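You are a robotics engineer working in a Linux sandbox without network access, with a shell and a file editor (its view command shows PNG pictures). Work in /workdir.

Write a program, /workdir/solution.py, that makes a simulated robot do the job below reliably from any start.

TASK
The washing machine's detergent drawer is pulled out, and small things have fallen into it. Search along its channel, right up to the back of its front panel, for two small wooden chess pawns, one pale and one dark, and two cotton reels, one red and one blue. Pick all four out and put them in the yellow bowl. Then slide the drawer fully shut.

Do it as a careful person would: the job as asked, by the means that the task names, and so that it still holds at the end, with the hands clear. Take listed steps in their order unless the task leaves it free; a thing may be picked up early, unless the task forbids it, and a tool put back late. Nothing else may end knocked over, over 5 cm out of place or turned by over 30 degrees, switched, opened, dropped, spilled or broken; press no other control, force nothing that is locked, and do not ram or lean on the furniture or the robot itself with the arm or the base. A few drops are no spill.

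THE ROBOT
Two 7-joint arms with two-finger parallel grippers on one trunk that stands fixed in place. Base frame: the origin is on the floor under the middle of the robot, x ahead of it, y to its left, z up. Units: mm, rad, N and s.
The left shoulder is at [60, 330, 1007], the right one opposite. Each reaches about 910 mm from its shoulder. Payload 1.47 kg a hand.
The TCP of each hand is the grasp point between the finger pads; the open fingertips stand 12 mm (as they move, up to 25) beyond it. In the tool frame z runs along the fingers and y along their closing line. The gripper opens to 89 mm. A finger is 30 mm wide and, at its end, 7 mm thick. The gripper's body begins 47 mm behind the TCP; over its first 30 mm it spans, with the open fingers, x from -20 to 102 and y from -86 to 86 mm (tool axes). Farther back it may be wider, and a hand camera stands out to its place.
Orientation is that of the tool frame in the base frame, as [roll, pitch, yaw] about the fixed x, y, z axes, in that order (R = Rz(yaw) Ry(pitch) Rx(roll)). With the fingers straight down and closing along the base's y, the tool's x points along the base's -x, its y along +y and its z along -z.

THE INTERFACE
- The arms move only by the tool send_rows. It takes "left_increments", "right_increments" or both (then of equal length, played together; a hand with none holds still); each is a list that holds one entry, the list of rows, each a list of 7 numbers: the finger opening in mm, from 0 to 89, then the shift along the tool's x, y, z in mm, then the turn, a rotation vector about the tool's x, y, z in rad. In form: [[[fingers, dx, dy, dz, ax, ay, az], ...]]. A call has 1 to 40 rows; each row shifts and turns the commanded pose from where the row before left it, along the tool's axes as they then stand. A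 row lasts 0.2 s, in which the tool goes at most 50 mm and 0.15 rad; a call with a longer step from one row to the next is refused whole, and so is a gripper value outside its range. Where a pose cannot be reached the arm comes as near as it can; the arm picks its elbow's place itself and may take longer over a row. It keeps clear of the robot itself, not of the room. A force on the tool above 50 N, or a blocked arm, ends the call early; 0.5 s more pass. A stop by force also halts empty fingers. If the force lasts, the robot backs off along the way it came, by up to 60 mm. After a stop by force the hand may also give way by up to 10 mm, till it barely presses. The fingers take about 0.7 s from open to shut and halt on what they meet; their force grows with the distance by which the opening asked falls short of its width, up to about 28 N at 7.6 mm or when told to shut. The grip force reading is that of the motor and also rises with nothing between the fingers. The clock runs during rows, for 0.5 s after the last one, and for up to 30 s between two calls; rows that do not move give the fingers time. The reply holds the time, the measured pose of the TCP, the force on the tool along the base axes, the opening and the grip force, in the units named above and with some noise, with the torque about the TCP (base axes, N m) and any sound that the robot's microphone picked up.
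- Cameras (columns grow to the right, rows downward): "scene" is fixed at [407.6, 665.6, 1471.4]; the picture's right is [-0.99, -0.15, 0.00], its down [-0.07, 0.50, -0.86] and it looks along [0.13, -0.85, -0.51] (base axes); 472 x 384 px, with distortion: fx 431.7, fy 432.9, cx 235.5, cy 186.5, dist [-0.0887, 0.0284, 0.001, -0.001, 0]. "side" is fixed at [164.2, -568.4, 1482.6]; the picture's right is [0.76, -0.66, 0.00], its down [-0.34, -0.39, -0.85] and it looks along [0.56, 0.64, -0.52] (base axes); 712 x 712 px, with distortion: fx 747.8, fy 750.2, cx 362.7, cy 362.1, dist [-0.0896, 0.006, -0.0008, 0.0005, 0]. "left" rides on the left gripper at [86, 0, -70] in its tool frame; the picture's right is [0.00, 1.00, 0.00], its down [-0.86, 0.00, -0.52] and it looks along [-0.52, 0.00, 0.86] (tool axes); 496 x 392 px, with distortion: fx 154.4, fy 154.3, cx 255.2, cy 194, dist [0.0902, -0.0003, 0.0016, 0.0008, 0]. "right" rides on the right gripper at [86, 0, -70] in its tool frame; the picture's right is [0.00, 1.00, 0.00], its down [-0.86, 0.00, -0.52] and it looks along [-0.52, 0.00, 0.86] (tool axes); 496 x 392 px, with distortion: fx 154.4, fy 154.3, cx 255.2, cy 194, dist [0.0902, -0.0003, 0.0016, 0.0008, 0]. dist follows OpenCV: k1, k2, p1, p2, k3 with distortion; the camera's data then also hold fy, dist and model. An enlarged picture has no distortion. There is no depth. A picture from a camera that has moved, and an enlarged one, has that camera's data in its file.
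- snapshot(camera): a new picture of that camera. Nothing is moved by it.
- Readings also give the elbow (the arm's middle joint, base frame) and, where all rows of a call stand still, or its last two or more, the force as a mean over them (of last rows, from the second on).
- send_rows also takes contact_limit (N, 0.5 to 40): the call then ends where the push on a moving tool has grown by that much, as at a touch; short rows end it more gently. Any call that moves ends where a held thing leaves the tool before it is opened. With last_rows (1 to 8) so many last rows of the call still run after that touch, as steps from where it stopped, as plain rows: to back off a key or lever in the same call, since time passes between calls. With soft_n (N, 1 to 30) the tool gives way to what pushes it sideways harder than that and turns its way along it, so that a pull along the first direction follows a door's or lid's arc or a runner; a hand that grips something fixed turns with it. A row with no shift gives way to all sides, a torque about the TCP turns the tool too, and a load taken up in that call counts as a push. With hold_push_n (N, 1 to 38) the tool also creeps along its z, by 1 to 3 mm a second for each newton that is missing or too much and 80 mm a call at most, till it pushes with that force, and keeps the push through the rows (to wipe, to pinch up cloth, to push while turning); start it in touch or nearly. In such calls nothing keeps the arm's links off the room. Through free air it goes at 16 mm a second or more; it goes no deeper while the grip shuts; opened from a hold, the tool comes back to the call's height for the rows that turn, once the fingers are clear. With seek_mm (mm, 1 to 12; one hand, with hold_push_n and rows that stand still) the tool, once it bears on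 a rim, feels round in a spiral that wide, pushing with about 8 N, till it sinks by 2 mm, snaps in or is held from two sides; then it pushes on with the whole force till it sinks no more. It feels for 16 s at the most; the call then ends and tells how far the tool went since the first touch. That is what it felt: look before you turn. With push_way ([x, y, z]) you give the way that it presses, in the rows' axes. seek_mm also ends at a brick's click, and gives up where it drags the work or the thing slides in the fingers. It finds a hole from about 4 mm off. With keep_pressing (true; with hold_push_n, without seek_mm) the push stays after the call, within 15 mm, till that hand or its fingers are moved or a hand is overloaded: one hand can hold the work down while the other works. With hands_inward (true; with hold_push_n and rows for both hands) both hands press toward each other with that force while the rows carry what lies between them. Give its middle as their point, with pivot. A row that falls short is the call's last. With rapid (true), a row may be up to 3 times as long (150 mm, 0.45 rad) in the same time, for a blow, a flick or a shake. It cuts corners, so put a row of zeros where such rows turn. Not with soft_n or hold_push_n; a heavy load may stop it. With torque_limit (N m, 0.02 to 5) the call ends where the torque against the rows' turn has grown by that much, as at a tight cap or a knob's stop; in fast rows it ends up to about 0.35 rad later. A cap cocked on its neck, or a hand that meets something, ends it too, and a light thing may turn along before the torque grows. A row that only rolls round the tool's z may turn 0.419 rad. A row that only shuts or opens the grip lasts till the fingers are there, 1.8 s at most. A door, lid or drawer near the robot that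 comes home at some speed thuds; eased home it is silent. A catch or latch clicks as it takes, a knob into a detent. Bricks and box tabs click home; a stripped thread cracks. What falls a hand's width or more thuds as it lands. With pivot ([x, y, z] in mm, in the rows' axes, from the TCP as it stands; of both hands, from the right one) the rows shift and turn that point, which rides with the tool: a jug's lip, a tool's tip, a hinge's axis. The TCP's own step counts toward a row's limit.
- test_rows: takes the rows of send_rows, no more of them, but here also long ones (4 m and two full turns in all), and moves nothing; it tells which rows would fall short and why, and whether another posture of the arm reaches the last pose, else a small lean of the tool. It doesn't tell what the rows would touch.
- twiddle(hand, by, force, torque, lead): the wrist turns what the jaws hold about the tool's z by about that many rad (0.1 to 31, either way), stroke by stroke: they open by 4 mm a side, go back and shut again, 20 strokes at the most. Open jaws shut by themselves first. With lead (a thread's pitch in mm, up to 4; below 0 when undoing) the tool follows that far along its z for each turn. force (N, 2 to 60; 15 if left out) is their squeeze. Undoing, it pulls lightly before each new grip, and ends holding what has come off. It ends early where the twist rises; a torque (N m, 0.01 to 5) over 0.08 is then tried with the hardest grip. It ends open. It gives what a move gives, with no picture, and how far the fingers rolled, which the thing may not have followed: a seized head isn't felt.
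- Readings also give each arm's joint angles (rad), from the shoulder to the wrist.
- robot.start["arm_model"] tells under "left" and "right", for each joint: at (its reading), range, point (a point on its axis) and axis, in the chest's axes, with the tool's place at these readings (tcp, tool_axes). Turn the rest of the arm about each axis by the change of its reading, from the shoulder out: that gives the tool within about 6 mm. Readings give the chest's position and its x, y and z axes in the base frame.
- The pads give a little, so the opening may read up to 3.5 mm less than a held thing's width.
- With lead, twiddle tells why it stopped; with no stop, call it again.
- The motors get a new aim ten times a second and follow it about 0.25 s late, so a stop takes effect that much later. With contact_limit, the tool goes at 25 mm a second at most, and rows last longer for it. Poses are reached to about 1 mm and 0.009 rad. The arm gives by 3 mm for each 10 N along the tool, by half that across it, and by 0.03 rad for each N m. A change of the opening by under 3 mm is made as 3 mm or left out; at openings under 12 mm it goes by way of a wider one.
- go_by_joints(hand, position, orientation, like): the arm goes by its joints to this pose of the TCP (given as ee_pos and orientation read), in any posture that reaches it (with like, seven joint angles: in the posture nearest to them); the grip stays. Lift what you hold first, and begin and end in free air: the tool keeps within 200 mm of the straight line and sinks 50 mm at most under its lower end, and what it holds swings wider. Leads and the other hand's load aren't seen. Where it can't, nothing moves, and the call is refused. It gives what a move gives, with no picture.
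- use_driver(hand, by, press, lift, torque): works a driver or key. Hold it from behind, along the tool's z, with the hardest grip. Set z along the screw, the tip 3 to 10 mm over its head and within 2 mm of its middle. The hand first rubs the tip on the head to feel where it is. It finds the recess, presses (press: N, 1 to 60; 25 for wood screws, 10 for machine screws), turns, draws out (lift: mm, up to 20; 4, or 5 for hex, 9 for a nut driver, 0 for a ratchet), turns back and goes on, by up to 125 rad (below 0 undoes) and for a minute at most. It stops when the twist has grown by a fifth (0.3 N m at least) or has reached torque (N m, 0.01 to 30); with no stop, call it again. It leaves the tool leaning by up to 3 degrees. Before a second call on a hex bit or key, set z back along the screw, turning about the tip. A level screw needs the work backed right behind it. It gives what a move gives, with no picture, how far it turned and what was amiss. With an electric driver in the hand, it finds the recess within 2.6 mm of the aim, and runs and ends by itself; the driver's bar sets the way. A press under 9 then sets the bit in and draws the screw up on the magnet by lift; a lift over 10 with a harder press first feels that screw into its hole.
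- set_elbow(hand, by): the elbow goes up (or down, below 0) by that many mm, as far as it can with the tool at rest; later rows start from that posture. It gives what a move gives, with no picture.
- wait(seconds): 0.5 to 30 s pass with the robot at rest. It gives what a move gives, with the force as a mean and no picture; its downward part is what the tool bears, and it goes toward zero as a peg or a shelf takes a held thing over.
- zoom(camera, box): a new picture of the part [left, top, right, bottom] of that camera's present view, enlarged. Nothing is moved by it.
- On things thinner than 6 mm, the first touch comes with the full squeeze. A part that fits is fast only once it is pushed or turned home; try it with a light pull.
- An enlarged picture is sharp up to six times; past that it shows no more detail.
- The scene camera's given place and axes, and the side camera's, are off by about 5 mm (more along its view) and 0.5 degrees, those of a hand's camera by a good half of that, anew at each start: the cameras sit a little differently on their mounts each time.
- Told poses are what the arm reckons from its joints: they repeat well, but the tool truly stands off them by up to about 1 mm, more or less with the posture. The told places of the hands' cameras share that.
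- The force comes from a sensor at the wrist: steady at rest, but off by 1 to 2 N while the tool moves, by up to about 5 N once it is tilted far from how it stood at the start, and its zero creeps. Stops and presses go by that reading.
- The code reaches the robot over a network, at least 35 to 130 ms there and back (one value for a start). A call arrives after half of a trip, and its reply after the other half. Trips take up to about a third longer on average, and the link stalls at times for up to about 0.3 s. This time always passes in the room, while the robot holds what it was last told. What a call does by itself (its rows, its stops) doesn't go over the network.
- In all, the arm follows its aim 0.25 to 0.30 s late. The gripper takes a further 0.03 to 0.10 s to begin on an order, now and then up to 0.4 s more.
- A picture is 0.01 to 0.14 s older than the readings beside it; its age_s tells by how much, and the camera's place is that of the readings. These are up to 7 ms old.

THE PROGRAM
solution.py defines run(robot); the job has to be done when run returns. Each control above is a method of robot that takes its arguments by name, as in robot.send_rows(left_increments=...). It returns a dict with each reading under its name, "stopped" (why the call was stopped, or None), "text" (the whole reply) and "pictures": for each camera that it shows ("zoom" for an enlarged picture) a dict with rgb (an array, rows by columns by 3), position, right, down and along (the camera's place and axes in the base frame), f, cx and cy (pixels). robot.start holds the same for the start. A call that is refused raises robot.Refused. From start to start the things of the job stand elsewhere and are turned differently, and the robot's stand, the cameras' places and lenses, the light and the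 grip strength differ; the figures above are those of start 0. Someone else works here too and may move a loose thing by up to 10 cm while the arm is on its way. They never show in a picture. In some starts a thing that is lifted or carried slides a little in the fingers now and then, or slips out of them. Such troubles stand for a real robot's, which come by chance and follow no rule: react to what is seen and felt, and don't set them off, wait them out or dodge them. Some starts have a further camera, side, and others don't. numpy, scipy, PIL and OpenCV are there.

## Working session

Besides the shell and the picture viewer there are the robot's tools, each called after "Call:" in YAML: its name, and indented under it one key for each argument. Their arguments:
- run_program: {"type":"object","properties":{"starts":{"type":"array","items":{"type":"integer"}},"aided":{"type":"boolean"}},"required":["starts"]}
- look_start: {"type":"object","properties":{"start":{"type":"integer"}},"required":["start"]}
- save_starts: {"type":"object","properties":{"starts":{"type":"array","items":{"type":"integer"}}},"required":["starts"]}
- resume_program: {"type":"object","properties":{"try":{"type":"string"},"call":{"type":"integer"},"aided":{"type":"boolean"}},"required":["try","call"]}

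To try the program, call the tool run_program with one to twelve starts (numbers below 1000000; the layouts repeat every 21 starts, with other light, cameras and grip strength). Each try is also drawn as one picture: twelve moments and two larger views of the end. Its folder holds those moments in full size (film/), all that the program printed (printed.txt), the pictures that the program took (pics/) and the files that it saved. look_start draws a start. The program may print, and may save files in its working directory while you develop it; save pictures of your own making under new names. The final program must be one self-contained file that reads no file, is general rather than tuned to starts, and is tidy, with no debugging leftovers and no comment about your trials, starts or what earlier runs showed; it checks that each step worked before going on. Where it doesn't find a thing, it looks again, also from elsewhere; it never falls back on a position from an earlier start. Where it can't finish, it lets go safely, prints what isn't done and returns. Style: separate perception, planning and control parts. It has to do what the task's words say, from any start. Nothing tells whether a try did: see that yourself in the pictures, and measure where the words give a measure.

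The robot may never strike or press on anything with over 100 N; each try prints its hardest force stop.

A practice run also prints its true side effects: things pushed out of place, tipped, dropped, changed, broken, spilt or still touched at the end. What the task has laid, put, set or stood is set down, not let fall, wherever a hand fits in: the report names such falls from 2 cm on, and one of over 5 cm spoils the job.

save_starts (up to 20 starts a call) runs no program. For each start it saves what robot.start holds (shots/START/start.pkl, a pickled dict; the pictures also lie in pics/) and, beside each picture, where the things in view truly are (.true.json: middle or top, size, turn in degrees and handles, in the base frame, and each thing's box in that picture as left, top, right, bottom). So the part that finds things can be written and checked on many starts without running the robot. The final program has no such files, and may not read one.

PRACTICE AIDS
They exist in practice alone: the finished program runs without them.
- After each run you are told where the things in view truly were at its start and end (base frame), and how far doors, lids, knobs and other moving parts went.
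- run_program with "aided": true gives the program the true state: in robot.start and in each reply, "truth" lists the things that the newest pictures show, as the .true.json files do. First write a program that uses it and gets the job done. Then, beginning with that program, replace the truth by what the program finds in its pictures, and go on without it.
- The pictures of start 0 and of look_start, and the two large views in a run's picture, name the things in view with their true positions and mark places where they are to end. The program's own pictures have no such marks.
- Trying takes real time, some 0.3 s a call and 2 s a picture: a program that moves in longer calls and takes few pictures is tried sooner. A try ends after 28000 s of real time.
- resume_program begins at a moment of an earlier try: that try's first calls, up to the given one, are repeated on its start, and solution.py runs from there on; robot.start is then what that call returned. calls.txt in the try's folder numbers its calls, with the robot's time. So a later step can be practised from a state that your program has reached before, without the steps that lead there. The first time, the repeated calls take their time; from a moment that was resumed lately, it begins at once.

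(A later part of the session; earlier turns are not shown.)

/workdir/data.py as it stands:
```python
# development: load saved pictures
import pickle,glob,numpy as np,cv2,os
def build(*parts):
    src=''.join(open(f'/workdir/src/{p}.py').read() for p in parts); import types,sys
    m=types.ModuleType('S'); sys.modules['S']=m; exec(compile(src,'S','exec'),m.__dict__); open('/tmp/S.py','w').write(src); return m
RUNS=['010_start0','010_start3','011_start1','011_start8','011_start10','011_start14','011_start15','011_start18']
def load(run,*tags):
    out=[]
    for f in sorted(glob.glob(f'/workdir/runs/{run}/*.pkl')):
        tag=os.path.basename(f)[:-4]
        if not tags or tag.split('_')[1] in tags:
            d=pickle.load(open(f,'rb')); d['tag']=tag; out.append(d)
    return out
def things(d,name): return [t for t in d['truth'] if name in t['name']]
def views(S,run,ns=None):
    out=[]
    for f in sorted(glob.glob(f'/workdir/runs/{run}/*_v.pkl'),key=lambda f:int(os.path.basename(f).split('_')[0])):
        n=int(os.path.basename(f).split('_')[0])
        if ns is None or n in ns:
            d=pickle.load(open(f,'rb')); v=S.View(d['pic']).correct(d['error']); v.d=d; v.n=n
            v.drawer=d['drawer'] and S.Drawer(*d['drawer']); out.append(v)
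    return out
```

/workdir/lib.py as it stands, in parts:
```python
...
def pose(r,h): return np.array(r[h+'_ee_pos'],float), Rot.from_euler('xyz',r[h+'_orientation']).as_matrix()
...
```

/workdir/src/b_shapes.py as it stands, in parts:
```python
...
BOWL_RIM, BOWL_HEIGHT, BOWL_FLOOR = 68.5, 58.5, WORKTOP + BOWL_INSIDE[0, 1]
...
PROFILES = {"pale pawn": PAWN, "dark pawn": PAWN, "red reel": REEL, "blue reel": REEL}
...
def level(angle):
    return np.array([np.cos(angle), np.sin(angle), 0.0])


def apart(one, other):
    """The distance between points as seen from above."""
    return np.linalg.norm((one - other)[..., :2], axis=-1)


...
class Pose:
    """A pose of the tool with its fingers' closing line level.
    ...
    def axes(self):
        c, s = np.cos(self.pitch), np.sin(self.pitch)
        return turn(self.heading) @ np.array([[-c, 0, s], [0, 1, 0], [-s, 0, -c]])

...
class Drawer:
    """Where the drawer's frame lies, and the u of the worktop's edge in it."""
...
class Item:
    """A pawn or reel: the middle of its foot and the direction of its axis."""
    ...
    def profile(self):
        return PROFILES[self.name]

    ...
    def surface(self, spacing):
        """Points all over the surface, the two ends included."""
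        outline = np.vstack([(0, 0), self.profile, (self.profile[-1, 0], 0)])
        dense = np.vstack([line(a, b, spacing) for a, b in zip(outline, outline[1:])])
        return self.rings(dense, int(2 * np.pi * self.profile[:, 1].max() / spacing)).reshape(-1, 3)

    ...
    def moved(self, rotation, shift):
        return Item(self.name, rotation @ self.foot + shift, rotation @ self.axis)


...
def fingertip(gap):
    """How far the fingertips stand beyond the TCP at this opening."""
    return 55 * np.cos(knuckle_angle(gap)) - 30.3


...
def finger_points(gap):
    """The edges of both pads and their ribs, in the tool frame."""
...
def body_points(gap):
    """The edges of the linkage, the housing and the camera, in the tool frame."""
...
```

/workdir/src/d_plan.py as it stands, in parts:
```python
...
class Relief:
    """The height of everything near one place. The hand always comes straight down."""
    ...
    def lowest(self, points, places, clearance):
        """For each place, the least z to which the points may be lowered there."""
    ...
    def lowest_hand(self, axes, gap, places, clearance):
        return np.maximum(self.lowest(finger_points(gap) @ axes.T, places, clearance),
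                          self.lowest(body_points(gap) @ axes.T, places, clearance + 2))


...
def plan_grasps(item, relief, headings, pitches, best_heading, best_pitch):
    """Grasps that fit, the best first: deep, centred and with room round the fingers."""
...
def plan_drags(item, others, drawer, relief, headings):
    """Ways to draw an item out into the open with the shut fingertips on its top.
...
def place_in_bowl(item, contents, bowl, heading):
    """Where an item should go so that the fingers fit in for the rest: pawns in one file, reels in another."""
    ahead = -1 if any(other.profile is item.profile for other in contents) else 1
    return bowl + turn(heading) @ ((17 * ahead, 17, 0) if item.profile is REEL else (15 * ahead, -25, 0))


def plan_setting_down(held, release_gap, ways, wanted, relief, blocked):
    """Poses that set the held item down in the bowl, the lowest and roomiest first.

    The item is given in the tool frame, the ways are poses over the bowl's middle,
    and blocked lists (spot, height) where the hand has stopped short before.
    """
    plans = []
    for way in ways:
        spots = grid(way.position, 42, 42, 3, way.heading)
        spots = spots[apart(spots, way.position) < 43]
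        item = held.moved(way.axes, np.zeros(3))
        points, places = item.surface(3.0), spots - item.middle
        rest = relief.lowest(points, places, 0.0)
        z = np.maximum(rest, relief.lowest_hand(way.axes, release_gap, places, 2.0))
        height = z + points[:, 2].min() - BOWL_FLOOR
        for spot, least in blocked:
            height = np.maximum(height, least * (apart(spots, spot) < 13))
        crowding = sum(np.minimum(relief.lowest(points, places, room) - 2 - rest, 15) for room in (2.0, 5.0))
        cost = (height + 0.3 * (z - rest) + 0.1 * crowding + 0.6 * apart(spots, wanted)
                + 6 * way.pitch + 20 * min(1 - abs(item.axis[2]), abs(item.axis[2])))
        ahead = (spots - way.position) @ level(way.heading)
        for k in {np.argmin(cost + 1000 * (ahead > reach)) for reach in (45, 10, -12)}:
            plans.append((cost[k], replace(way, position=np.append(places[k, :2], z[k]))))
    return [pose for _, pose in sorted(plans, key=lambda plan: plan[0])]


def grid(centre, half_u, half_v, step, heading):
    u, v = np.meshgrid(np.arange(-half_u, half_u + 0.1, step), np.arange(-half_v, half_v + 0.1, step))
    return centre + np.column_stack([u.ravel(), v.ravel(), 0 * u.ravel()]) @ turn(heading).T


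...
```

```bash
cd /workdir && cat src/c1_see.py src/c2_items.py
```

```text
# =============================================================================
# Perception
# =============================================================================

class View:
    """An undistorted picture and the place of its camera."""

    def __init__(self, picture):
        self.rgb = np.asarray(picture["rgb"], np.float32)
        self.pale = self.rgb.min(axis=2)
        self.focal, self.centre = picture["f"], np.array([picture["cx"], picture["cy"]])
        self.told_position = np.array(picture["position"], float)
        self.told_axes = np.column_stack([picture["right"], picture["down"], picture["along"]])
        self.correct(np.zeros(6))

    def correct(self, mount_error):
        """Allow for the camera's shift and turn on its mount, both in its own axes."""
        self.position = self.told_position + self.told_axes @ mount_error[:3]
        self.axes = self.told_axes @ Rotation.from_rotvec(mount_error[3:]).as_matrix()
        return self

    def project(self, points):
        local = (points - self.position) @ self.axes
        return local[..., :2] / np.maximum(local[..., 2:], 1e-3) * self.focal + self.centre

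    def rays(self, pixels):
        flat = (pixels - self.centre) / self.focal
        rays = flat @ self.axes[:, :2].T + self.axes[:, 2]
        return rays / np.linalg.norm(rays, axis=-1, keepdims=True)

    def at_height(self, rays, z):
        return self.position + rays * (z - self.position[2]) / rays[..., 2:]

    def sample(self, channel, points, outside=0.0):
        """The values of a picture-sized array where a 2-D array of points is seen."""
        pixels = np.clip(self.project(points), -9, 9999).astype(np.float32)
        return cv2.remap(channel, pixels, None, cv2.INTER_LINEAR, borderValue=(outside,) * 3)


def plane(centre, z, half, step, heading=0.0):
    """A square level grid of points; its rows run along the heading."""
    count = round(half / step)
    u, v = np.meshgrid(*[np.arange(-count, count + 1) * step] * 2, indexing="ij")
    return np.dstack([u, v, 0 * u]) @ turn(heading).T + (centre[0], centre[1], z)


def radii(half, step):
    return np.linalg.norm(plane((0, 0), 0, half, step), axis=2)


def disc(radius):
    return (radii(radius, 1) <= radius + 0.3).astype(np.uint8)


def peaks(score, points, least, spacing):
    """The points at which a score peaks, the best first and placed between the grid's lines."""
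    found = []
    score = np.pad(score[1:-1, 1:-1], 1, constant_values=-np.inf)
    rows, columns = np.nonzero((score >= cv2.dilate(score, disc(spacing))) & (score > least))
    for i, j in sorted(zip(rows, columns), key=lambda cell: -score[cell]):
        point = points[i, j].copy()
        for (a, b, c), step in ((score[i - 1:i + 2, j], points[1, 0]), (score[i, j - 1:j + 2], points[0, 1])):
            if np.isfinite(a + c) and a + c < 2 * b:
                point += (step - points[0, 0]) * (a - c) / (a - 2 * b + c) / 2
        found.append(point)
    return found


def find_reel_tops(view, centre, half, step=0.5):
    """The white ends, with their dark holes, of reels that stand in the channel."""
    points = plane(centre, CHANNEL_FLOOR + REEL[-1, 0], half + 18, step)
    whiteness = view.sample(view.pale, points)
    radius = radii(18, step)

    def mean_within(inner, outer):
        ring = (np.clip((radius - inner) / step + 0.5, 0, 1)
                * np.clip((outer - radius) / step + 0.5, 0, 1)).astype(np.float32)
        return cv2.filter2D(whiteness, -1, ring / ring.sum())

    face = mean_within(4.5, 14) + 20
    hole, outline = 1 - (mean_within(-1, 3) + 20) / face, 1 - (mean_within(15.5, 18) + 20) / face
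    score = np.sqrt(hole.clip(0) * outline.clip(0)) * np.minimum(face / (np.percentile(whiteness, 97) + 1), 1)
    return peaks(score, points, 0.22, round(12 / step))[:6]


def calibrate(views, drawer):
    """The mount's error under which all views agree on where the reels' tops are, or None."""
    tops = np.array([top for top in find_reel_tops(views[0], drawer.middle, 90) if drawer.holds(top)][:2])
    if not len(tops):
        return None
    sightings = [(view, k, view.project(point))
                 for view in views for point in find_reel_tops(view, np.mean(tops, axis=0), 75)[:2]
                 for k, top in enumerate(tops) if np.linalg.norm(point - top) < 18]

    def errors(x):
        places = tops + np.insert(x[6:].reshape(-1, 2), 2, 0, axis=1)
        misses = [view.correct(x[:6]).at_height(view.rays(pixel), places[k, 2]) - places[k]
                  for view, k, pixel in sightings]
        return np.concatenate([x[:3] / 3, x[3:6] / 0.0055, x[6:] / 10, *(m[:2] / 0.2 for m in misses)])

    x = np.zeros(6 + 2 * len(tops))
    for scale in (30, 2):
        x = least_squares(errors, x, loss="cauchy", f_scale=scale, x_scale="jac").x
    agreeing = np.sum(np.linalg.norm(errors(x)[len(x):].reshape(-1, 2), axis=1) < 4)
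    return x[:6] if agreeing >= len(views) else None


def find_worktop_edge(views, centre):
    """The worktop's pale edge over the machine's black front: (heading square to it, a point on it)."""
    def steepest(headings, step):
        found = []
        for heading in headings:
            points = plane(centre, WORKTOP_UNDERSIDE, 130, step, heading)[:, ::4]
            rises = [np.nan_to_num(np.gradient(view.sample(view.pale, points, np.nan), axis=0)) for view in views]
            rise = gaussian_filter1d(np.mean(rises, axis=(0, 2)), 1.5)
            found.append((rise.max(), heading, points[rise.argmax()].mean(axis=0)))
        return max(found, key=lambda f: f[0])[1:]

    heading, _ = steepest(np.radians(np.arange(-90, 91, 1.0)), 1.0)
    heading, point = steepest(heading + np.radians(np.arange(-1, 1.01, 0.1)), 0.4)
    return heading, point - 0.5 * level(heading)


def find_drawer(views, centre, heading, edge_point, step=0.5):
    """The drawer, found by the bright thin tops of its three walls, or None."""
    points = plane(centre, WALL_TOP, 150, step, heading)
    lines = np.mean([cv2.morphologyEx(np.log(view.sample(view.pale, points) + 20), cv2.MORPH_TOPHAT,
                                      disc(round(3 / step))).clip(0, 0.5) for view in views], axis=0)
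    lines = cv2.GaussianBlur(lines, (0, 0), 0.6 / step)
    side, front, reach = CHANNEL_HALF + 1.5, CHANNEL_START - 1, round(70 / step)
    score = 1.0
    for wall in (line((8, -side), (68, -side), step), line((8, side), (68, side), step),
                 line((front, -55), (front, 55), step)):
        stencil = np.zeros((2 * reach + 1,) * 2, np.float32)
        stencil[tuple(np.rint(wall / step + reach).astype(int).T)] = 1
        score = score * np.cbrt(cv2.filter2D(lines, -1, stencil / stencil.sum(), borderType=cv2.BORDER_CONSTANT))
    for origin in peaks(score, points, 0.07, 10):
        edge = (edge_point - origin) @ level(heading)
        if 40 < edge < 125:
            return Drawer(origin * (1, 1, 0), heading, edge)
    return None


def find_drawer_roughly(view, centre, half):
    """The drawer in a wide view: the walls round the most of what look like reels' tops. Or None."""
    tops = find_reel_tops(view, centre, half, step=1.0)
    drawers = [find_drawer([view], top, *find_worktop_edge([view], top), step=1.0) for top in tops]
    return max((drawer for drawer, top in zip(drawers, tops) if drawer and drawer.holds(top)),
               key=lambda drawer: sum(map(drawer.holds, tops)), default=None)


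def rim_score(view, points, step):
    """How well a yellow ring with a pale inside fits round each point of a level grid."""
    tint = np.median((view.rgb + 8) / (view.rgb[..., 1:2] + 8), axis=(0, 1))
    red, green, blue = np.moveaxis((view.rgb + 8) / tint, 2, 0)
    yellow = np.clip(((np.minimum(red, 1.15 * green) - blue) / np.maximum(red, green) - 0.2) / 0.25, 0, 1)
    pale = (1 - yellow) * np.clip(view.pale / np.percentile(view.pale, 70), 0, 1)
    yellow, pale = (view.sample(channel.astype(np.float32), points) for channel in (yellow, pale))
    score = np.zeros(points.shape[:2], np.float32)
    for angle in np.linspace(0, 2 * np.pi, 72, endpoint=False):
        def at(channel, radius):
            u, v, _ = level(angle) * radius / step
            return cv2.warpAffine(channel, np.array([[1, 0, -v], [0, 1, -u]]), channel.shape[::-1])
        score += at(yellow, BOWL_RIM + 0.5) * at(pale, BOWL_RIM - 2.5 - 2 * step) / 72
    return score


def find_bowl(views, centre, half):
    """The middle of the bowl's foot, or None."""
    for reach, step in ((half, 1.5), (6, 0.5)):
        points = plane(centre, WORKTOP + BOWL_HEIGHT, reach + BOWL_RIM + 3, step)
        score = np.mean([rim_score(view, points, step) for view in views], axis=0)
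        found = peaks(cv2.GaussianBlur(score, (0, 0), 1.0), points, 0.28 if step > 1 else 0.1, 5)
        if not found:
            return None
        centre = found[0] - BOWL_HEIGHT * UP
    return centre


@dataclass(frozen=True)
class Place:
    """Where to look for items: the height they rest at, and which lines of sight lead there."""
    floor: float
    shows: Callable


def in_channel(drawer):
    def shows(view, rays):
        def at(z):
            return np.moveaxis(drawer.to_own(view.at_height(rays, z)), -1, 0)
        u, v, _ = at(WALL_TOP)
        return ((np.abs(v) < CHANNEL_HALF) & (u > CHANNEL_START) & (at(PANEL_TOP)[0] > 1)
                & (at(LINTEL)[0] < drawer.edge + LINTEL_SETBACK - 2) & (at(WORKTOP_UNDERSIDE)[0] < drawer.edge - 2))
    return Place(CHANNEL_FLOOR, shows)


def in_bowl(bowl):
    return Place(BOWL_FLOOR,
                 lambda view, rays: apart(view.at_height(rays, WORKTOP + BOWL_HEIGHT), bowl) < BOWL_RIM - 5)


def on_worktop(drawer, bowl):
    def shows(view, rays):
        u = drawer.to_own(view.at_height(rays, WORKTOP + 20))[..., 0] - drawer.edge
        beside = [apart(view.at_height(rays, WORKTOP + z), bowl) > radius + 7 for radius, z in BOWL_INSIDE[1:]]
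        return (u > -20) & (u < WORKTOP_DEPTH) & np.all(beside, axis=0)
    return Place(WORKTOP, shows)


class Evidence:
    """What one view shows of a place: the pixels that have each item's colour, and the bare ones."""

    def __init__(self, view, place):
        self.view = view
        pixels = np.dstack(np.meshgrid(*map(np.arange, view.pale.shape[::-1])))
        rays = view.rays(pixels)
        inside = place.shows(view, rays) & (rays[..., 2] < -0.2)
        distance = (place.floor + 20 - view.position[2]) / np.minimum(rays[..., 2], -0.2)
        self.pixel_size = distance * (rays @ view.axes[:, 2]) ** 1.5 / view.focal
        logs = np.log(cv2.GaussianBlur(view.rgb, (0, 0), 1.0) + 4)
        tints = np.dstack([logs[..., 0] - logs[..., 1], logs[..., 1] - logs[..., 2], logs.max(axis=2)])
        ground = np.median(tints[inside], axis=0) if inside.any() else 0
        red, yellow, light = np.moveaxis(tints - ground, 2, 0)
        size = np.median(self.pixel_size)

        def tidied(mask, gaps, specks):
            mask = cv2.morphologyEx(mask.astype(np.uint8), cv2.MORPH_OPEN, disc(1))
            mask = cv2.morphologyEx(mask, cv2.MORPH_CLOSE, disc(round(gaps / size))) & inside
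            return cv2.morphologyEx(mask, cv2.MORPH_OPEN, disc(round(specks / size)))

        bright = {"blue reel": (red + yellow < -0.15) & (yellow < -0.07),
                  "pale pawn": (yellow > 0.15) & (yellow > 1.15 * red) & (red > 0.03) & (light > -1.3),
                  "red reel": (red > 0.2) & (yellow < 0.2 * red + 0.01) & (light + 2.5 * red > -0.1)}
        self.masks = {name: tidied(mask, 0.8, 1.0) for name, mask in bright.items()}
        fringes = cv2.dilate(np.max(list(self.masks.values()), axis=0), disc(round(1.0 / size)))
        brown = (red + 0.5 * yellow > 0.27 + 0.2 * light) & (red > 0.015) & (light < -0.45)
        self.masks["dark pawn"] = tidied(brown & (fringes == 0), 2.2, 2.0)
        self.bare = self.plain = inside & ~np.any(list(self.masks.values()), axis=0)

    def allow_for(self, items):
        """What these items cover is not bare: something else may be hidden there."""
        self.bare = self.plain.copy()
        for item in items:
            self.bare &= 0 == silhouette(item, item.rings(item.profile, 14), self.view,
                                         np.zeros(2), self.bare.shape, flanges=True)

    def blobs(self, name):
        """The patches of an item's colour that are about its size or less: (area, line of sight)."""
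        _, _, stats, centres = cv2.connectedComponentsWithStats(self.masks[name])
        areas = stats[1:, cv2.CC_STAT_AREA] * self.pixel_size[tuple(centres[1:, ::-1].astype(int).T)] ** 2
        return [(area, self.view.rays(centre)) for area, centre in zip(areas, centres[1:]) if 20 < area < 2200]

    def window(self, name, around):
        """The part of the picture round a point: its corner, and its own, bare and other pixels in mm2."""
        rows, columns = self.bare.shape
        x, y = np.clip(self.view.project(around), 0, (columns - 1, rows - 1)).astype(int)
        half = int(55 / self.pixel_size[y, x])
        left, top = max(x - half, 0), max(y - half, 0)
        part = np.s_[top:y + half, left:x + half]
        own, bare = self.masks[name][part] > 0, self.bare[part]
        return np.array([left, top]), np.float32([own, bare, ~own & ~bare]) * np.float32(self.pixel_size[y, x] ** 2)


def silhouette(item, rings, view, corner, shape, flanges=False):
    """The pixels that the item's coloured part covers; with flanges, those that all of it covers."""
    rings = np.clip((view.project(rings) - corner) * 8, -8000, 8000).astype(np.int32)
    parts = [(k, 1) for k in range(len(rings) - 1)]
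    if item.profile is REEL and not flanges:
        parts = [(2, 1), (4 if (view.position - item.middle) @ item.axis > 0 else 0, 0)]
    mask = np.zeros(shape, np.uint8)
    for k, value in parts:
        cv2.fillConvexPoly(mask, cv2.convexHull(rings[k:k + 2].reshape(-1, 2)), value, shift=3)
    return mask


def climb(score, start, free, steps):
    """Compass search over the free entries of start. Returns the best score and where it is."""
    best = (score(start), start)
    for step in steps:
        for _ in range(8):
            before = best[0]
            for move in np.vstack([np.eye(len(start))[free], -np.eye(len(start))[free]]) * step:
                best = max(best, (score(best[1] + move), best[1] + move), key=lambda pair: pair[0])
            if best[0] == before:
                break
    return best


def fit_item(name, seen, near, floor, solids):
    """The pose, standing, lying or leaning, whose outline best fits the item's colour near a point.

    It keeps out of the solids, which are other items. Returns the item, the area of its colour
    that this explains, and the shares of that colour explained and of the outline filled.
    """
    profile, lever = PROFILES[name], 20.0
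    windows = [(evidence.view, *evidence.window(name, near)) for evidence in seen]
    gains = [np.tensordot(np.float32([1, -0.8, -0.1]), layers, 1) for _, _, layers in windows]

    def posed(x):
        """x holds the middle's x and y, the gap under the item, and its bearing and lean times lever."""
        lean = x[4] / lever
        axis = np.cos(lean) * UP + np.sin(lean) * level(x[3] / lever)
        lowest = np.min(profile[:, 0] * axis[2] - profile[:, 1] * abs(np.sin(lean)))
        foot = x[:3] - axis * profile[-1, 0] / 2
        return Item(name, np.append(foot[:2], floor + x[2] - lowest), axis)

    def outlines(item):
        rings = item.rings(profile, 14)
        return [silhouette(item, rings, view, corner, layers.shape[1:]) for view, corner, layers in windows]

    def score(x):
        item = posed(x)
        covered = sum(cv2.mean(gain, mask)[0] * cv2.countNonZero(mask) for gain, mask in zip(gains, outlines(item)))
        return covered - 2 * abs(x[2]) - 30 * max(-x[2], 0) - 20 * sum(item.overlap(other) for other in solids)

    def starts(lean, count, span=2 * np.pi):
        return [np.array([near[0], near[1], 0, span * k / count * lever, lean * lever]) for k in range(count)]

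    def best_of(guesses, free, keep):
        rough = sorted((climb(score, x, [0, 1], (7, 3)) for x in guesses), key=lambda pair: -pair[0])
        return max((climb(score, x, free, (3, 1.5, 0.6, 0.25)) for _, x in rough[:keep]), key=lambda pair: pair[0])

    standing = best_of(starts(0, 1), [0, 1], 1)
    lying = best_of(starts(np.pi / 2, 6, np.pi) if profile is REEL else starts(PAWN_LYING, 10), [0, 1, 3], 2)
    leaning = best_of([standing[1], lying[1], *starts(0.4, 5), *starts(1.0, 8)], [0, 1, 2, 3, 4], 3)
    margin = 0.06 * abs(leaning[0])
    item = posed(max((standing[0] + 1.5 * margin, standing[1]), (lying[0] + margin, lying[1]), leaning,
                     key=lambda pair: pair[0])[1])
    own, bare, _ = sum(layers[:, mask > 0].sum(axis=1) for (_, _, layers), mask in zip(windows, outlines(item)))
    return item, own, own / (sum(layers[0].sum() for _, _, layers in windows) + 1), own / (own + bare + 1)


def likely_spots(name, seen, floor):
    """Where the largest patches of an item's colour lie."""
    blobs = [(area, evidence.view.at_height(ray, floor + 18)) for evidence in seen for area, ray in evidence.blobs(name)]
    spots = []
    for _, spot in sorted(blobs, key=lambda blob: -blob[0]):
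        if all(apart(spot, other) > 30 for other in spots):
            spots.append(spot)
    return spots[:4]


def find_items(names, views, place):
    """Those of the named items that the views show in a place, by name."""
    seen, found, merits = [Evidence(view, place) for view in views], {}, Counter()

    def fit(name, solid):
        others = [item for item in found.values() if item.name != name]
        for evidence in seen:
            evidence.allow_for(others)
        fits = [fit_item(name, seen, spot, place.floor, others * solid) for spot in likely_spots(name, seen, place.floor)]
        fits = [(area * explained * filled, item) for item, area, explained, filled in fits
                if area > 40 and min(explained, filled) > 0.55
                and all(np.linalg.norm(item.middle - other.middle) > 15 for other in others)]
        if fits:
            merits[name], found[name] = max(fits, key=lambda pair: pair[0])

    def rank(name):
        """Shadows can pass for the dark pawn, so it comes last; of the rest, the most clearly seen first."""
        return name == "dark pawn", -sum(area for evidence in seen for area, _ in evidence.blobs(name))

    for name in sorted(names, key=rank):
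        fit(name, solid=False)
    # Things that stand close hide each other, so those are fitted again, the least clearly seen first.
    for name in sorted(names, key=merits.__getitem__) if found else []:
        if name not in found or any(0 < apart(found[name].middle, other.middle) < 42 for other in found.values()):
            fit(name, solid=True)
    return found


def find_in_channel(names, views, drawer):
    """As find_items, with standing reels placed more exactly by their white tops."""
    found = find_items(names, views, in_channel(drawer))
    for name, item in found.items():
        if item.profile is REEL and item.axis[2] > 0.99 and drawer.to_own(item.foot)[0] < drawer.edge - 15:
            tops = [top for view in views for top in find_reel_tops(view, item.foot, 3)
                    if apart(top, item.foot) < 3]
            if tops:
                found[name] = Item(name, np.append(np.mean(tops, axis=0)[:2], CHANNEL_FLOOR), UP)
    return found
```

```bash
cd /workdir && ls runs | tail -20; grep -v '^\.\.\.' runs/020_start22/printed.txt | cut -c1-200; echo; grep -v '^\.\.\.' runs/020_start20/printed.txt | cut -c1-200
```

```text
015_start9
016_start8
017_start11
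017_start12
017_start2
017_start4
017_start5
017_start6
017_start7
017_start9
018_start7
019_start7
020_start13
020_start15
020_start16
020_start17
020_start19
020_start20
020_start22
020_start24
[2] survey 1 [303.0, 137.0, 0.0]
[6] survey 2 [844.0, 99.0, 910.0]
[30] left drawer [334.2 139.6] -1.0 112.5 cal [ 1.5  3.3 -4.5 -0.2 -0.2  0.9]
[38] channel 9 112.5 pale[31,-25,780]t0 blue[74,30,784]t0 red[74,-30,784]t0 dark[29,49,780]t0
[57] pick pale pawn h0 p10 c4.0 w18.0 b12.0 16.8
[75]   set [560, -46, 941] low 0.3 p0.71 h0.06 16.8 [ 0.  -0.2  0.5]
[83] bowl 12 [551, -28, 910] pale[572,-42,937]t0 
[90] channel 14 112.5 blue[74,30,784]t0 red[74,-30,784]t0 dark[29,50,780]t0
[110] pick blue reel h38 p15 c3.0 w30.0 b10.5 29.6
[127]   set [563, -10, 945] low -0.3 p0.71 h0.07 29.6 [ 0.2 -0.4  0.5]
[135] bowl 17 [551, -28, 910] pale[571,-42,937]t0 blue[568,-13,945]t14 
[143] channel 19 112.5 red[74,-30,784]t0 dark[29,49,780]t0
[162] pick red reel h-38 p15 c3.0 w30.0 b10.5 29.6
[178]   set [528, -31, 946] low 0.5 p0.70 h0.07 29.6 [ 0.8 -0.3  0.6]
[187] bowl 22 [550, -29, 910] pale[568,-42,937]t0 blue[569,-14,944]t13 red[540,-32,941]t0 
[195] channel 24 112.5 dark[29,49,780]t0
[216] drag dark pawn
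[223] channel 26 112.5 dark[33,33,780]t0
[239] pick dark pawn h-30 p0 c4.0 w18.0 b10.5 16.8
[255]   set [543, -56, 977] low 37.1 p0.80 h0.07 16.8 [ 0.3 -0.2  0.6]
[263] bowl 29 [550, -28, 910] pale[574,-40,941]t35 blue[568,-14,943]t10 red[539,-28,941]t0 dark[547,-53,937]t0 
[276] channel 33 112.5 
[298]    heard: thud
[300]   shut gap 1.1 True
Done: both pawns and both reels are in the bowl, and the drawer is shut.

[2] survey 1 [402.0, -40.0, 0.0]
[6] survey 2 [761.0, -14.0, 910.0]
[32] right drawer [432.4 -38.3] 3.7 112.0 cal [-2.4 -4.7  8.  -4.7  1.2  1.4]
[40] channel 9 112.0 pale[19,-27,780]t0 red[74,-30,784]t0 blue[75,30,784]t0 dark[33,25,780]t0
[58] pick dark pawn h0 p5 c4.0 w18.0 b12.0 16.7
[73]   set [377, -19, 940] low 0.3 p0.40 h0.07 16.7 [-0.5 -0.1  0.3]
[82] bowl 12 [365, 2, 910] dark[382,-16,937]t0 
[88] channel 14 112.0 pale[18,-27,780]t0 blue[133,-39,785]t3 red[74,-30,784]t0
[106] pick pale pawn h0 p0 c4.0 w18.0 b9.0 17.3
[121]   set [347, -18, 941] low 0.1 p0.40 h0.07 17.3 [-0.4 -0.1  0.3]
[130] bowl 17 [364, 2, 910] dark[379,-16,937]t0 pale[356,-19,937]t0 
[137] channel 19 112.0 blue[132,-39,785]t3 red[74,-30,784]t0
[156] pick red reel h-38 p15 c3.0 w30.0 b9.0 29.5
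[171]   set [376, 24, 944] low -0.0 p0.51 h0.07 29.5 [-0.8 -0.2  0.3]
[180] bowl 22 [363, 2, 910] dark[377,-16,937]t0 pale[354,-18,937]t0 red[379,20,941]t0 
[187] channel 24 112.0 blue[131,-40,784]t0
[222] JOG
[228] channel 26 112.0 blue[122,-40,784]t0
[263] JOG
[268] channel 28 112.0 blue[111,-40,785]t3
[306] JOG
[311] channel 30 112.0 blue[101,-40,785]t3
[349] JOG
[355] channel 32 112.0 blue[91,-40,784]t0
[376] drag blue reel
[383] channel 34 112.0 blue[97,-41,788]t4
[423] JOG
[428] channel 36 112.0 blue[91,-41,784]t0
[451] drag blue reel
[457] channel 38 112.0 blue[94,-42,784]t0
[481] drag blue reel
[488]   NOT THERE right [ 4.4 10.9  0.9] -0.18 (row 1: joint 6 at its end (1 is at the shoulder); short by 3.0 mm and
[491] channel 40 112.0 blue[96,-41,785]t3
[528] JOG
[532]   NOT THERE right [18.4 10.9  0.2] -0.13 (row 1: joint 6 at its end (1 is at the shoulder); short by 11.0 mm an
[534] channel 42 112.0 blue[90,-41,784]t0
[556] drag blue reel
[561]   NOT THERE right [ 4.6 12.  -0.5] -0.09 (row 1: joint 6 at its end (1 is at the shoulder); short by 6.0 mm and
[564] channel 44 112.0 blue[76,-25,784]t0
[582] pick blue reel h0 p20 c3.0 w30.0 b15.0 29.5
[598]   set [331, -4, 963] low 18.7 p1.10 h0.07 29.5 [-1.6 -0.1 -0.8]
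[617] bowl 49 [360, 1, 910] dark[376,-16,937]t0 pale[355,-21,937]t0 red[378,20,941]t0 blue[344,4,934]t93 
[624]   NOT THERE right [-106.6  109.3  -62. ] -0.28 (row 2: joint 6 at its end (1 is at the shoulder); short by 10.0 mm an
[631] channel 53 112.0 
[655]    heard: thud
[658]   shut gap 1.3 True
Done: both pawns and both reels are in the bowl, and the drawer is shut.
```

```bash
cd /workdir && for f in runs/01[3-9]_start*/printed.txt runs/020_start*/printed.txt; do awk -v f=$(basename $(dirname $f)) '/\] channel/{prev=cur; cur=$0; if(d){n=substr(d,1,4); sub(/ /,"",n); match(prev, n"\\[[^ ]*"); a=substr(prev,RSTART,RLENGTH); match(cur, n"\\[[^ ]*"); b=substr(cur,RSTART,RLENGTH); print f, a, "->", b; d=""}} /\] drag/{d=$3" "}' $f; done; echo; for f in runs/01[3-9]_start*/printed.txt runs/020_start*/printed.txt; do echo -n "$(basename $(dirname $f)) "; awk '/\] pick/{n=$3" "$6} /  set /{match($0,/low [-0-9.]+ p[-0-9.]+/); printf "%s:%s | ", n, substr($0,RSTART+4,RLENGTH-4)}' $f; echo; done | grep '|'; cat t6.py; ls runs/020_start20 | head -70 | tr '\n' ' '; head -5 runs/020_start20/calls.txt
```

```text
013_start3 blue[84,37,784]t0 -> blue[78,26,784]t0
013_start3 dark[18,45,780]t0 -> dark[33,27,780]t0
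013_start3 blue[144,-31,784]t0 -> blue[132,-31,784]t0
013_start3 blue[132,-31,784]t0 -> blue[120,-32,784]t0
013_start3 blue[120,-32,784]t0 -> blue[110,-31,784]t0
013_start3 blue[110,-31,784]t0 -> blue[100,-32,784]t0
013_start3 blue[100,-32,784]t0 -> blue[104,-34,784]t0
013_start3 blue[104,-34,784]t0 -> blue[98,-34,784]t0
013_start3 blue[98,-34,784]t0 -> blue[99,-33,784]t0
013_start3 blue[99,-33,784]t0 -> blue[100,-41,784]t0
013_start3 blue[100,-41,784]t0 -> blue[102,-39,784]t0
014_start1 dark[29,50,780]t0 -> dark[34,32,780]t0
014_start14 pale[18,-46,780]t0 -> pale[32,-30,780]t0
014_start18 red[82,-46,784]t0 -> red[78,-30,784]t0
016_start8 pale[17,-47,780]t0 -> pale[33,-31,780]t0
016_start8 dark[20,47,780]t0 -> dark[30,33,780]t0
016_start8 blue[87,33,784]t0 -> blue[78,26,784]t0
017_start11 pale[19,-45,780]t0 -> pale[115,-40,780]t0
017_start11 pale[84,-40,780]t0 -> pale[76,-29,780]t0
017_start12 blue[93,-35,784]t0 -> blue[93,-33,784]t0
017_start12 blue[93,-33,784]t0 -> blue[96,-33,784]t0
020_start19 dark[20,47,780]t0 -> dark[66,3,780]t0
020_start20 blue[91,-40,784]t0 -> blue[97,-41,788]t4
020_start20 blue[91,-41,784]t0 -> blue[94,-42,784]t0
020_start20 blue[94,-42,784]t0 -> blue[96,-41,785]t3
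020_start20 blue[90,-41,784]t0 -> blue[76,-25,784]t0
020_start22 dark[29,49,780]t0 -> dark[33,33,780]t0
020_start24 blue[84,37,784]t0 -> blue[78,25,784]t0
020_start24 dark[17,44,780]t0 -> dark[35,30,780]t0

013_start0 blue p15:-0.7 p0.87 | red p15:2.9 p0.77 | dark p0:9.0 p0.80 | pale p0:6.9 p0.79 | 
013_start3 red p15:3.0 p0.26 | pale p10:0.5 p0.18 | dark p10:0.5 p0.18 | 
014_start1 red p15:12.2 p1.06 | blue p15:13.0 p0.96 | pale p15:15.1 p0.97 | dark p10:13.9 p0.87 | 
014_start10 red p15:-0.5 p0.86 | blue p15:1.2 p0.86 | pale p15:7.7 p0.67 | dark p0:7.9 p0.61 | 
014_start14 red p15:2.3 p0.26 | blue p15:-0.3 p0.26 | dark p-10:0.0 p-0.07 | pale p10:10.7 p0.17 | 
014_start18 blue p15:-0.4 p0.56 | pale p10:-0.1 p0.37 | red p25:0.2 p0.44 | dark p35:14.9 p0.61 | 
016_start8 pale p10:3.5 p0.88 | dark p10:14.1 p0.97 | blue p20:7.1 p0.95 | red p0:22.3 p0.90 | 
017_start11 red p25:-0.9 p0.44 | blue p15:-2.8 p0.26 | dark p5:5.4 p0.18 | pale p20:28.8 p0.35 | 
017_start12 red p15:-0.4 p0.26 | dark p5:-0.2 p0.09 | pale p0:0.0 p0.01 | blue p20:5.8 p0.35 | 
017_start2 red p15:-0.8 p0.66 | blue p15:-0.6 p0.57 | pale p10:26.7 p0.78 | dark p10:20.5 p0.77 | 
017_start4 red p15:0.1 p0.26 | blue p15:0.0 p0.26 | dark p10:4.9 p0.18 | pale p10:16.1 p0.18 | 
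017_start5 red p15:-0.5 p0.27 | blue p15:-0.6 p0.27 | pale p15:4.6 p0.26 | dark p10:13.4 p0.17 | 
017_start6 red p15:-1.0 p0.86 | blue p15:-0.5 p0.66 | pale p5:11.0 p0.69 | dark p10:18.2 p0.68 | 
017_start7 blue p15:0.2 p0.46 | red p15:-0.9 p0.36 | dark p10:14.3 p0.37 | pale p5:46.0 p0.32 | 
017_start9 red p15:-0.7 p0.56 | blue p15:-0.3 p0.36 | pale p10:14.2 p0.37 | dark p5:24.0 p0.49 | 
019_start7 pale p15:-0.3 p0.21 | dark p15:6.4 p0.10 | blue p15:-1.1 p0.20 | red p15:2.3 p0.10 | 
020_start13 pale p15:-0.1 p-0.01 | dark p0:11.9 p0.00 | red p15:0.6 p0.00 | blue p20:4.3 p0.19 | 
020_start15 dark p0:1.4 p0.81 | pale p0:5.9 p0.59 | red p0:15.6 p0.70 | blue p15:0.5 p0.60 | 
020_start16 pale p0:9.7 p0.70 | dark p15:-0.7 p0.70 | red p15:8.6 p0.80 | blue p15:28.4 p0.70 | 
020_start17 dark p15:1.4 p0.50 | pale p15:-0.1 p0.40 | blue p15:0.1 p0.51 | red p15:2.1 p0.40 | 
020_start19 pale p5:0.6 p-0.00 | blue p15:-0.2 p0.00 | red p15:-0.4 p0.20 | dark p15:4.6 p0.00 | 
020_start20 dark p5:0.3 p0.40 | pale p0:0.1 p0.40 | red p15:-0.0 p0.51 | blue p20:18.7 p1.10 | 
020_start22 pale p10:0.3 p0.71 | blue p15:-0.3 p0.71 | red p15:0.5 p0.70 | dark p0:37.1 p0.80 | 
020_start24 pale p15:0.2 p0.00 | red p15:-0.5 p0.00 | blue p20:3.0 p0.21 | dark p10:11.3 p0.00 | 
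from data import *
import time,itertools
S=build('a_head','b_shapes','c1_see','c2_items','d_plan')
D=S.Drawer(np.zeros(3),0.0,112.5); bowl=np.array([400.,0,910])
pos={'red reel':(74,-30),'blue reel':(74,30),'pale pawn':(31,-25),'dark pawn':(31,25)}
for order in (['pale pawn','dark pawn','red reel','blue reel'],['red reel','blue reel','pale pawn','dark pawn'],['pale pawn','red reel','blue reel','dark pawn']):
  for least in (0,0.2,0.4,0.6,0.8,1.0):
    items={n:S.Item(n,np.array([*p,760.]),S.UP) for n,p in pos.items()}; cont=[]; out=[]; t=time.time()
    for n in order:
        it=items[n]
        g=S.plan_grasps(it,S.Relief(it.middle,D,bowl,items.values()),np.radians(np.arange(-90,91,7.5)),np.radians(np.arange(-10,46,5)),0.0,np.clip(least,0.15,0.6))[0]
        del items[n]
        held=it.moved(g.pose.axes.T,-g.pose.axes.T@g.pose.position)
        ways=[S.Pose(bowl,h,least+e) for h in (0,0.45) for e in (0,0.1,0.2)]
        w=S.place_in_bowl(it,cont,bowl,0.0)
        p=S.plan_setting_down(held,g.width+6,ways,w,S.Relief(bowl,D,bowl,cont),[])[0]
        a=held.moved(p.axes,p.position); low=a.surface(3)[:,2].min()-917; tilt=np.arccos(a.axis[2])
        m=a.middle+S.level(p.heading)*(p.pitch-g.pose.pitch)*12
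        r=S.apart(m,bowl); lim=38-it.profile[0,1]
        if r>lim+3: m=bowl+(m-bowl)*(lim+3)/r
        cont.append(S.Item(n,np.array([m[0],m[1],917.]),S.UP))
        out.append(f"{n[:4]} g{np.degrees(g.pose.heading):.0f}/{g.pose.pitch:.2f} b{g.bite:.0f} ({a.middle[0]-400:.0f},{a.middle[1]:.0f}) h{p.heading} t{tilt:.2f} LOW {low:.0f}")
    print(least,' | '.join(out),f'{time.time()-t:.0f}s')
  print()
00_v.pkl 01_v.pkl 02_v.pkl 03_v.pkl 04_v.pkl 05_v.pkl 06_v.pkl 07_v.pkl 08_v.pkl 09_v.pkl 10_v.pkl 11_v.pkl 12_v.pkl 13_v.pkl 14_v.pkl 15_v.pkl 16_v.pkl 17_v.pkl 18_v.pkl 19_v.pkl 20_v.pkl 21_v.pkl 22_v.pkl 23_v.pkl 24_v.pkl 25_v.pkl 26_v.pkl 27_v.pkl 28_v.pkl 29_v.pkl 30_v.pkl 31_v.pkl 32_v.pkl 33_v.pkl 34_v.pkl 35_v.pkl 36_v.pkl 37_v.pkl 38_v.pkl 39_v.pkl 40_v.pkl 41_v.pkl 42_v.pkl 43_v.pkl 44_v.pkl 45_v.pkl 46_v.pkl 47_v.pkl 48_v.pkl 49_v.pkl 50_v.pkl 51_v.pkl 52_v.pkl calls.txt film.png printed.txt solution.py 1 1.9 s send_rows
2 2.0 s zoom
3 6.1 s send_rows
4 6.2 s zoom
5 9.6 s send_rows
```

```bash
cd /workdir && cat data.py | head -40; cat > t9.py <<'E'
from data import *
S=build('a_head','b_shapes','c1_see','c2_items','d_plan')
D=S.Drawer(np.zeros(3),0.0,112.0); bowl=np.array([550.,-29,910])
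for u,v in ((84,37),(87,33),(89,-41),(90,-41),(91,-40),(93,-35),(82,-46),(21,46),(20,0),(60,47),(80,47)):
    it=S.Item('blue reel',np.array([u,v,760.]),S.UP)
    w=S.plan_drags(it,[],D,S.Relief(it.middle,D,bowl,[]),np.radians(np.arange(-90,91,15)))
    p,s=w[0]; x=S.PAD_HALF if p.pitch else 0
    c=p.position+p.axes@(x,0,S.fingertip(0))-it.middle
    print(u,v,len(w),np.round(c[:2],1),s[:2],'d %.1f'%(-c@s/np.linalg.norm(s)),round(p.heading,2),p.pitch)
def item(n,m,t=0,b=0):
    ax=np.cos(np.radians(t))*S.UP+np.sin(np.radians(t))*S.level(b); return S.Item(n,np.array(m,float)-ax*S.PROFILES[n][-1,0]/2,ax)
cont=[item('pale pawn',[568,-42,937]),item('blue reel',[569,-14,944],13,3.8),item('red reel',[540,-32,941])]
it=item('dark pawn',[33,33,780])
g=S.plan_grasps(it,S.Relief(it.middle,D,bowl,[it]),np.radians(np.arange(-90,91,7.5)),np.radians(np.arange(-10,46,5)),0.0,0.3)[0]
held=it.moved(g.pose.axes.T,-g.pose.axes.T@g.pose.position); R=S.Relief(bowl,D,bowl,cont); print(g)
for sw in (-0.9,-0.45,0,0.45,0.9):
  o=[]
  for pitch in (0.7,0.8,1.0):
    way=S.Pose(bowl,sw+0.08,pitch); spots=S.grid(bowl,48,48,3,way.heading); spots=spots[S.apart(spots,bowl)<49]
    a=held.moved(way.axes,np.zeros(3)); pts,pl=a.surface(3.),spots-a.middle
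    for gap,c in ((24,2.0),(19,0.5)):
        z=np.maximum(R.lowest(pts,pl,0.),R.lowest_hand(way.axes,gap,pl,c))+pts[:,2].min()-917; k=z.argmin()
        o.append(f'{z[k]:.0f}@{np.round((spots[k]-bowl)[:2]).astype(int).tolist()}')
  print(sw,*o)
E
python t9.py
```

```text
# development: load saved pictures
import pickle,glob,numpy as np,cv2,os
def build(*parts):
    src=''.join(open(f'/workdir/src/{p}.py').read() for p in parts); import types,sys
    m=types.ModuleType('S'); sys.modules['S']=m; exec(compile(src,'S','exec'),m.__dict__); open('/tmp/S.py','w').write(src); return m
RUNS=['010_start0','010_start3','011_start1','011_start8','011_start10','011_start14','011_start15','011_start18']
def load(run,*tags):
    out=[]
    for f in sorted(glob.glob(f'/workdir/runs/{run}/*.pkl')):
        tag=os.path.basename(f)[:-4]
        if not tags or tag.split('_')[1] in tags:
            d=pickle.load(open(f,'rb')); d['tag']=tag; out.append(d)
    return out
def things(d,name): return [t for t in d['truth'] if name in t['name']]
def views(S,run,ns=None):
    out=[]
    for f in sorted(glob.glob(f'/workdir/runs/{run}/*_v.pkl'),key=lambda f:int(os.path.basename(f).split('_')[0])):
        n=int(os.path.basename(f).split('_')[0])
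        if ns is None or n in ns:
            d=pickle.load(open(f,'rb')); v=S.View(d['pic']).correct(d['error']); v.d=d; v.n=n
            v.drawer=d['drawer'] and S.Drawer(*d['drawer']); out.append(v)
    return out
84 37 40 [-0.  6.] [ -8. -12.] d 5.0 0.0 0.75
87 33 30 [-2.  4.] [-12.  -8.] d 0.6 0.0 0.75
89 -41 30 [-4. -6.] [-14.  16.] d 1.9 0.0 0.75
90 -41 25 [-6. -6.] [-14.  16.] d 0.6 0.0 0.75
91 -40 10 [-6. -6.] [-16.  14.] d -0.6 0.0 0.75
93 -35 1 [-4. -6.] [-18.  10.] d -0.6 0.79 0.75
82 -46 44 [ 2. -4.] [-6. 18.] d 4.4 0.0 0.75
21 46 143 [5. 4.] [ 16. -18.] d -0.3 0.0 0.0
20 0 152 [-8. -0.] [16.  0.] d 8.0 0.0 0.3
60 47 123 [-11.   4.] [  0. -18.] d 4.0 0.0 0.0
80 47 50 [2. 4.] [ -4. -18.] d 4.3 0.0 0.6
Grasp(pose=Pose(position=array([ 38.94866917,  32.21684285, 797.70001132]), heading=np.float64(-0.1308996938995747), pitch=np.float64(0.0)), opening=25.5, width=18.0, clearance=3.0, bite=np.float64(9.000000000000004), merit=np.float64(7.268648761862366))
-0.9 16@[24, -31] 14@[5, -36] 18@[22, -33] 16@[9, -36] 22@[18, -37] 19@[20, -35]
-0.45 22@[-14, 38] 15@[-14, 38] 21@[27, -30] 17@[0, -42] 25@[23, -32] 21@[27, -30]
0 25@[29, -28] 12@[12, -38] 25@[32, -28] 14@[12, -38] 27@[30, -31] 20@[18, -38]
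0.45 25@[-4, -41] 13@[3, -40] 26@[20, -34] 16@[9, -40] 27@[20, -34] 22@[-15, 37]
0.9 23@[6, -40] 16@[-20, 35] 24@[12, -37] 18@[3, -38] 28@[13, -34] 22@[-24, 34]
```

```bash
cd /workdir && nproc && python - <<'E'
import re
p='src/d_plan.py'; s=open(p).read()
a=s.index('def plan_setting_down'); b=s.index('def grid(')
s=s[:a]+'''def plan_setting_down(held, release_gap, ways, wanted, relief, blocked):
    """Ways to set the held item down in the bowl, the lowest and roomiest first: (its height there, pose).

    The item is given in the tool frame, the ways are poses over the bowl's middle,
    and blocked lists (spot, height) where the hand has stopped short before.
    """
    plans = []
    for way in ways:
        spots = grid(way.position, 42, 42, 3, way.heading)
        spots = spots[apart(spots, way.position) < 43]
        item = held.moved(way.axes, np.zeros(3))
        points, places = item.surface(3.0), spots - item.middle
        rest = relief.lowest(points, places, 0.0)
        z = np.maximum(rest, relief.lowest_hand(way.axes, release_gap, places, 2.0))
        height = z + points[:, 2].min() - BOWL_FLOOR
        for spot, least in blocked:
            height = np.maximum(height, least * (apart(spots, spot) < 13))
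        crowding = sum(np.minimum(relief.lowest(points, places, room) - 2 - rest, 15) for room in (2.0, 5.0))
        cost = (0.7 * height + 3 * np.maximum(height - 19, 0) + 0.3 * (z - rest) + 0.1 * crowding
                + 0.6 * apart(spots, wanted) + 6 * way.pitch + 20 * min(1 - abs(item.axis[2]), abs(item.axis[2])))
        ahead = (spots - way.position) @ level(way.heading)
        for k in {np.argmin(cost + 1000 * (ahead > reach)) for reach in (45, 10, -12)}:
            plans.append((cost[k], height[k], replace(way, position=np.append(places[k, :2], z[k]))))
    return [(height, pose) for _, height, pose in sorted(plans, key=lambda plan: plan[0])]


'''+s[b:]
open(p,'w').write(s)
E
cat > t6.py <<'E'
from data import *
import time,sys
from multiprocessing import Pool
cv2.setNumThreads(1)
S=build('a_head','b_shapes','c1_see','c2_items','d_plan')
D=S.Drawer(np.zeros(3),0.0,112.5); bowl=np.array([400.,0,910])
EXTRA=float(sys.argv[1]); SW=eval(sys.argv[2])
def one(a):
    order,least,seed=a; rng=np.random.default_rng(seed); cont=[]; true=[]; out=[]
    names={'p':iter(['pale pawn','dark pawn']),'r':iter(['red reel','blue reel'])}
    for c in order:
        n=next(names[c]); it=S.Item(n,np.zeros(3),S.UP); w,h=(18.,24.3) if c=='p' else (30.,45)
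        gp=rng.uniform(0,0.26) if c=='p' else rng.uniform(0.25,0.35); ax=S.Pose(S.UP,0,gp).axes
        pos=h*S.UP-ax[:,2]*(S.fingertip(w)-rng.uniform(9,12 if c=='p' else 17))+ax[:,0]*rng.uniform(-5,5)
        held=it.moved(ax.T,-ax.T@pos)
        ways=[S.Pose(bowl,h,least+e) for h in SW for e in (0,0.1,0.2) if not(least>0.5 and abs(h)>0.5 and e<0.15)]
        for hh,p in S.plan_setting_down(held,w+EXTRA,ways,S.place_in_bowl(it,cont,bowl,0.0),S.Relief(bowl,D,bowl,cont),[]):
            if least==0 or (p.position-bowl)[0]<-12+(p.pitch-least)*250+10: break
        a=held.moved(p.axes,np.zeros(3)); pts=a.surface(3); R=S.Relief(bowl,D,bowl,true)
        z=max(p.position[2]-6,R.lowest(pts,p.position[None],0.)[0],R.lowest(np.vstack([S.finger_points(w),S.body_points(w)])@p.axes.T,p.position[None],0.)[0])
        out.append(z+pts[:,2].min()-917)
        m=p.position+a.middle+S.level(p.heading)*(p.pitch-gp)*20+rng.normal(0,2,3); rad=it.profile[0,1]
        for _ in range(20):
            r=S.apart(m,bowl); lim=39-rad
            if r>lim: m=bowl+(m-bowl)*lim/r
            for o in true:
                d=(m-o.foot)*(1,1,0); need=rad+o.profile[0,1]-np.linalg.norm(d)
                if need>0: m=m+d/np.linalg.norm(d)*need
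        true.append(S.Item(n,np.array([m[0],m[1],917.]),S.UP))
        cont=[S.Item(o.name,o.foot+rng.normal(0,1.2,3)*(1,1,0),S.UP) for o in true]
    return out
if __name__=='__main__':
  with Pool() as P:
    for order in ('pprr','prrp','rrpp','prpr'):
        row=[]
        for least in (0,0.3,0.5,0.7,0.9):
            o=np.array(P.map(one,[(order,least,s) for s in range(8)])).max(1); row.append(f'{o.mean():.0f}/{o.max():.0f}')
        print(order,*row)
E
export OMP_NUM_THREADS=1 OPENBLAS_NUM_THREADS=1; time python t6.py 6 "(0,0.45,0.9)"; python t6.py 6 "(-0.45,0,0.45,0.9)"; python t6.py 2 "(-0.45,0,0.45,0.9)"
```

```text
2
pprr 6/13 9/48 12/43 10/37 22/36
prrp 9/12 4/7 8/41 15/37 21/36
rrpp 17/24 6/10 9/43 21/38 26/34
prpr 5/12 3/4 7/42 10/39 22/36
pprr 5/10 9/48 6/43 7/13 21/36
prrp 10/15 4/7 4/5 10/21 26/36
rrpp 16/24 6/10 4/7 17/38 25/38
prpr 5/12 3/4 2/4 11/38 22/36
pprr 4/10 2/3 2/3 9/38 21/36
prrp 9/12 4/6 4/7 8/15 20/36
rrpp 10/14 7/20 5/16 16/38 24/34
prpr 4/5 3/5 7/42 6/21 21/36
real	0m42.032s
user	1m12.840s
sys	0m8.553s
```

```bash
cd /workdir && python - <<'E'
s=open('t6.py').read()
a=s.index("        for hh,p in"); b=s.index("        m=p.position")
s=s[:a]+'''        blocked=[]; height=np.inf; R=S.Relief(bowl,D,bowl,true); RC=S.Relief(bowl,D,bowl,cont)
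        for enough in (0,14,16,19,22,26,30,35,40,46):
            if height<enough: break
            for hh,q in S.plan_setting_down(held,w+EXTRA,ways,S.place_in_bowl(it,cont,bowl,0.0),RC,blocked):
                if least==0 or (q.position-bowl)[0]<-12+(q.pitch-least)*250+10: break
            if height<min(hh+4,44): break
            p=q; a=held.moved(p.axes,np.zeros(3)); pts=a.surface(3)
            z=max(p.position[2]-6,R.lowest(pts,p.position[None],0.)[0],R.lowest(np.vstack([S.finger_points(w),S.body_points(w)])@p.axes.T,p.position[None],0.)[0])
            height=z+pts[:,2].min()-917; blocked.append((p.position+a.middle,height))
        out.append((height,len(blocked)))
'''+s[b:]
s=s.replace("o=np.array(P.map(one,[(order,least,s) for s in range(8)])).max(1); row.append(f'{o.mean():.0f}/{o.max():.0f}')","A=np.array(P.map(one,[(order,least,s) for s in range(16)])); o=A[...,0].max(1); row.append(f'{o.mean():.0f}/{o.max():.0f}(+{(A[...,1]-1).sum():.0f})')")
open('t6.py','w').write(s)
E
export OMP_NUM_THREADS=1 OPENBLAS_NUM_THREADS=1; python t6.py 6 "(-0.45,0,0.45,0.9)"; python t6.py 2 "(-0.45,0,0.45,0.9)"
```

```text
pprr 6/15(+0) 3/4(+1) 1/3(+1) 7/15(+0) 14/21(+9)
prrp 9/16(+1) 4/7(+0) 4/7(+0) 11/21(+1) 20/32(+5)
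rrpp 14/34(+3) 5/10(+0) 6/15(+4) 15/22(+3) 25/35(+7)
prpr 5/13(+0) 3/5(+0) 2/4(+0) 8/14(+5) 15/23(+8)
pprr 4/10(+1) 3/5(+0) 1/3(+0) 3/12(+1) 15/22(+6)
prrp 8/12(+0) 4/6(+0) 4/7(+0) 10/15(+1) 17/23(+4)
rrpp 10/15(+0) 4/9(+1) 4/16(+2) 14/26(+4) 22/32(+4)
prpr 4/11(+0) 3/5(+0) 2/4(+1) 7/14(+2) 16/23(+9)
```

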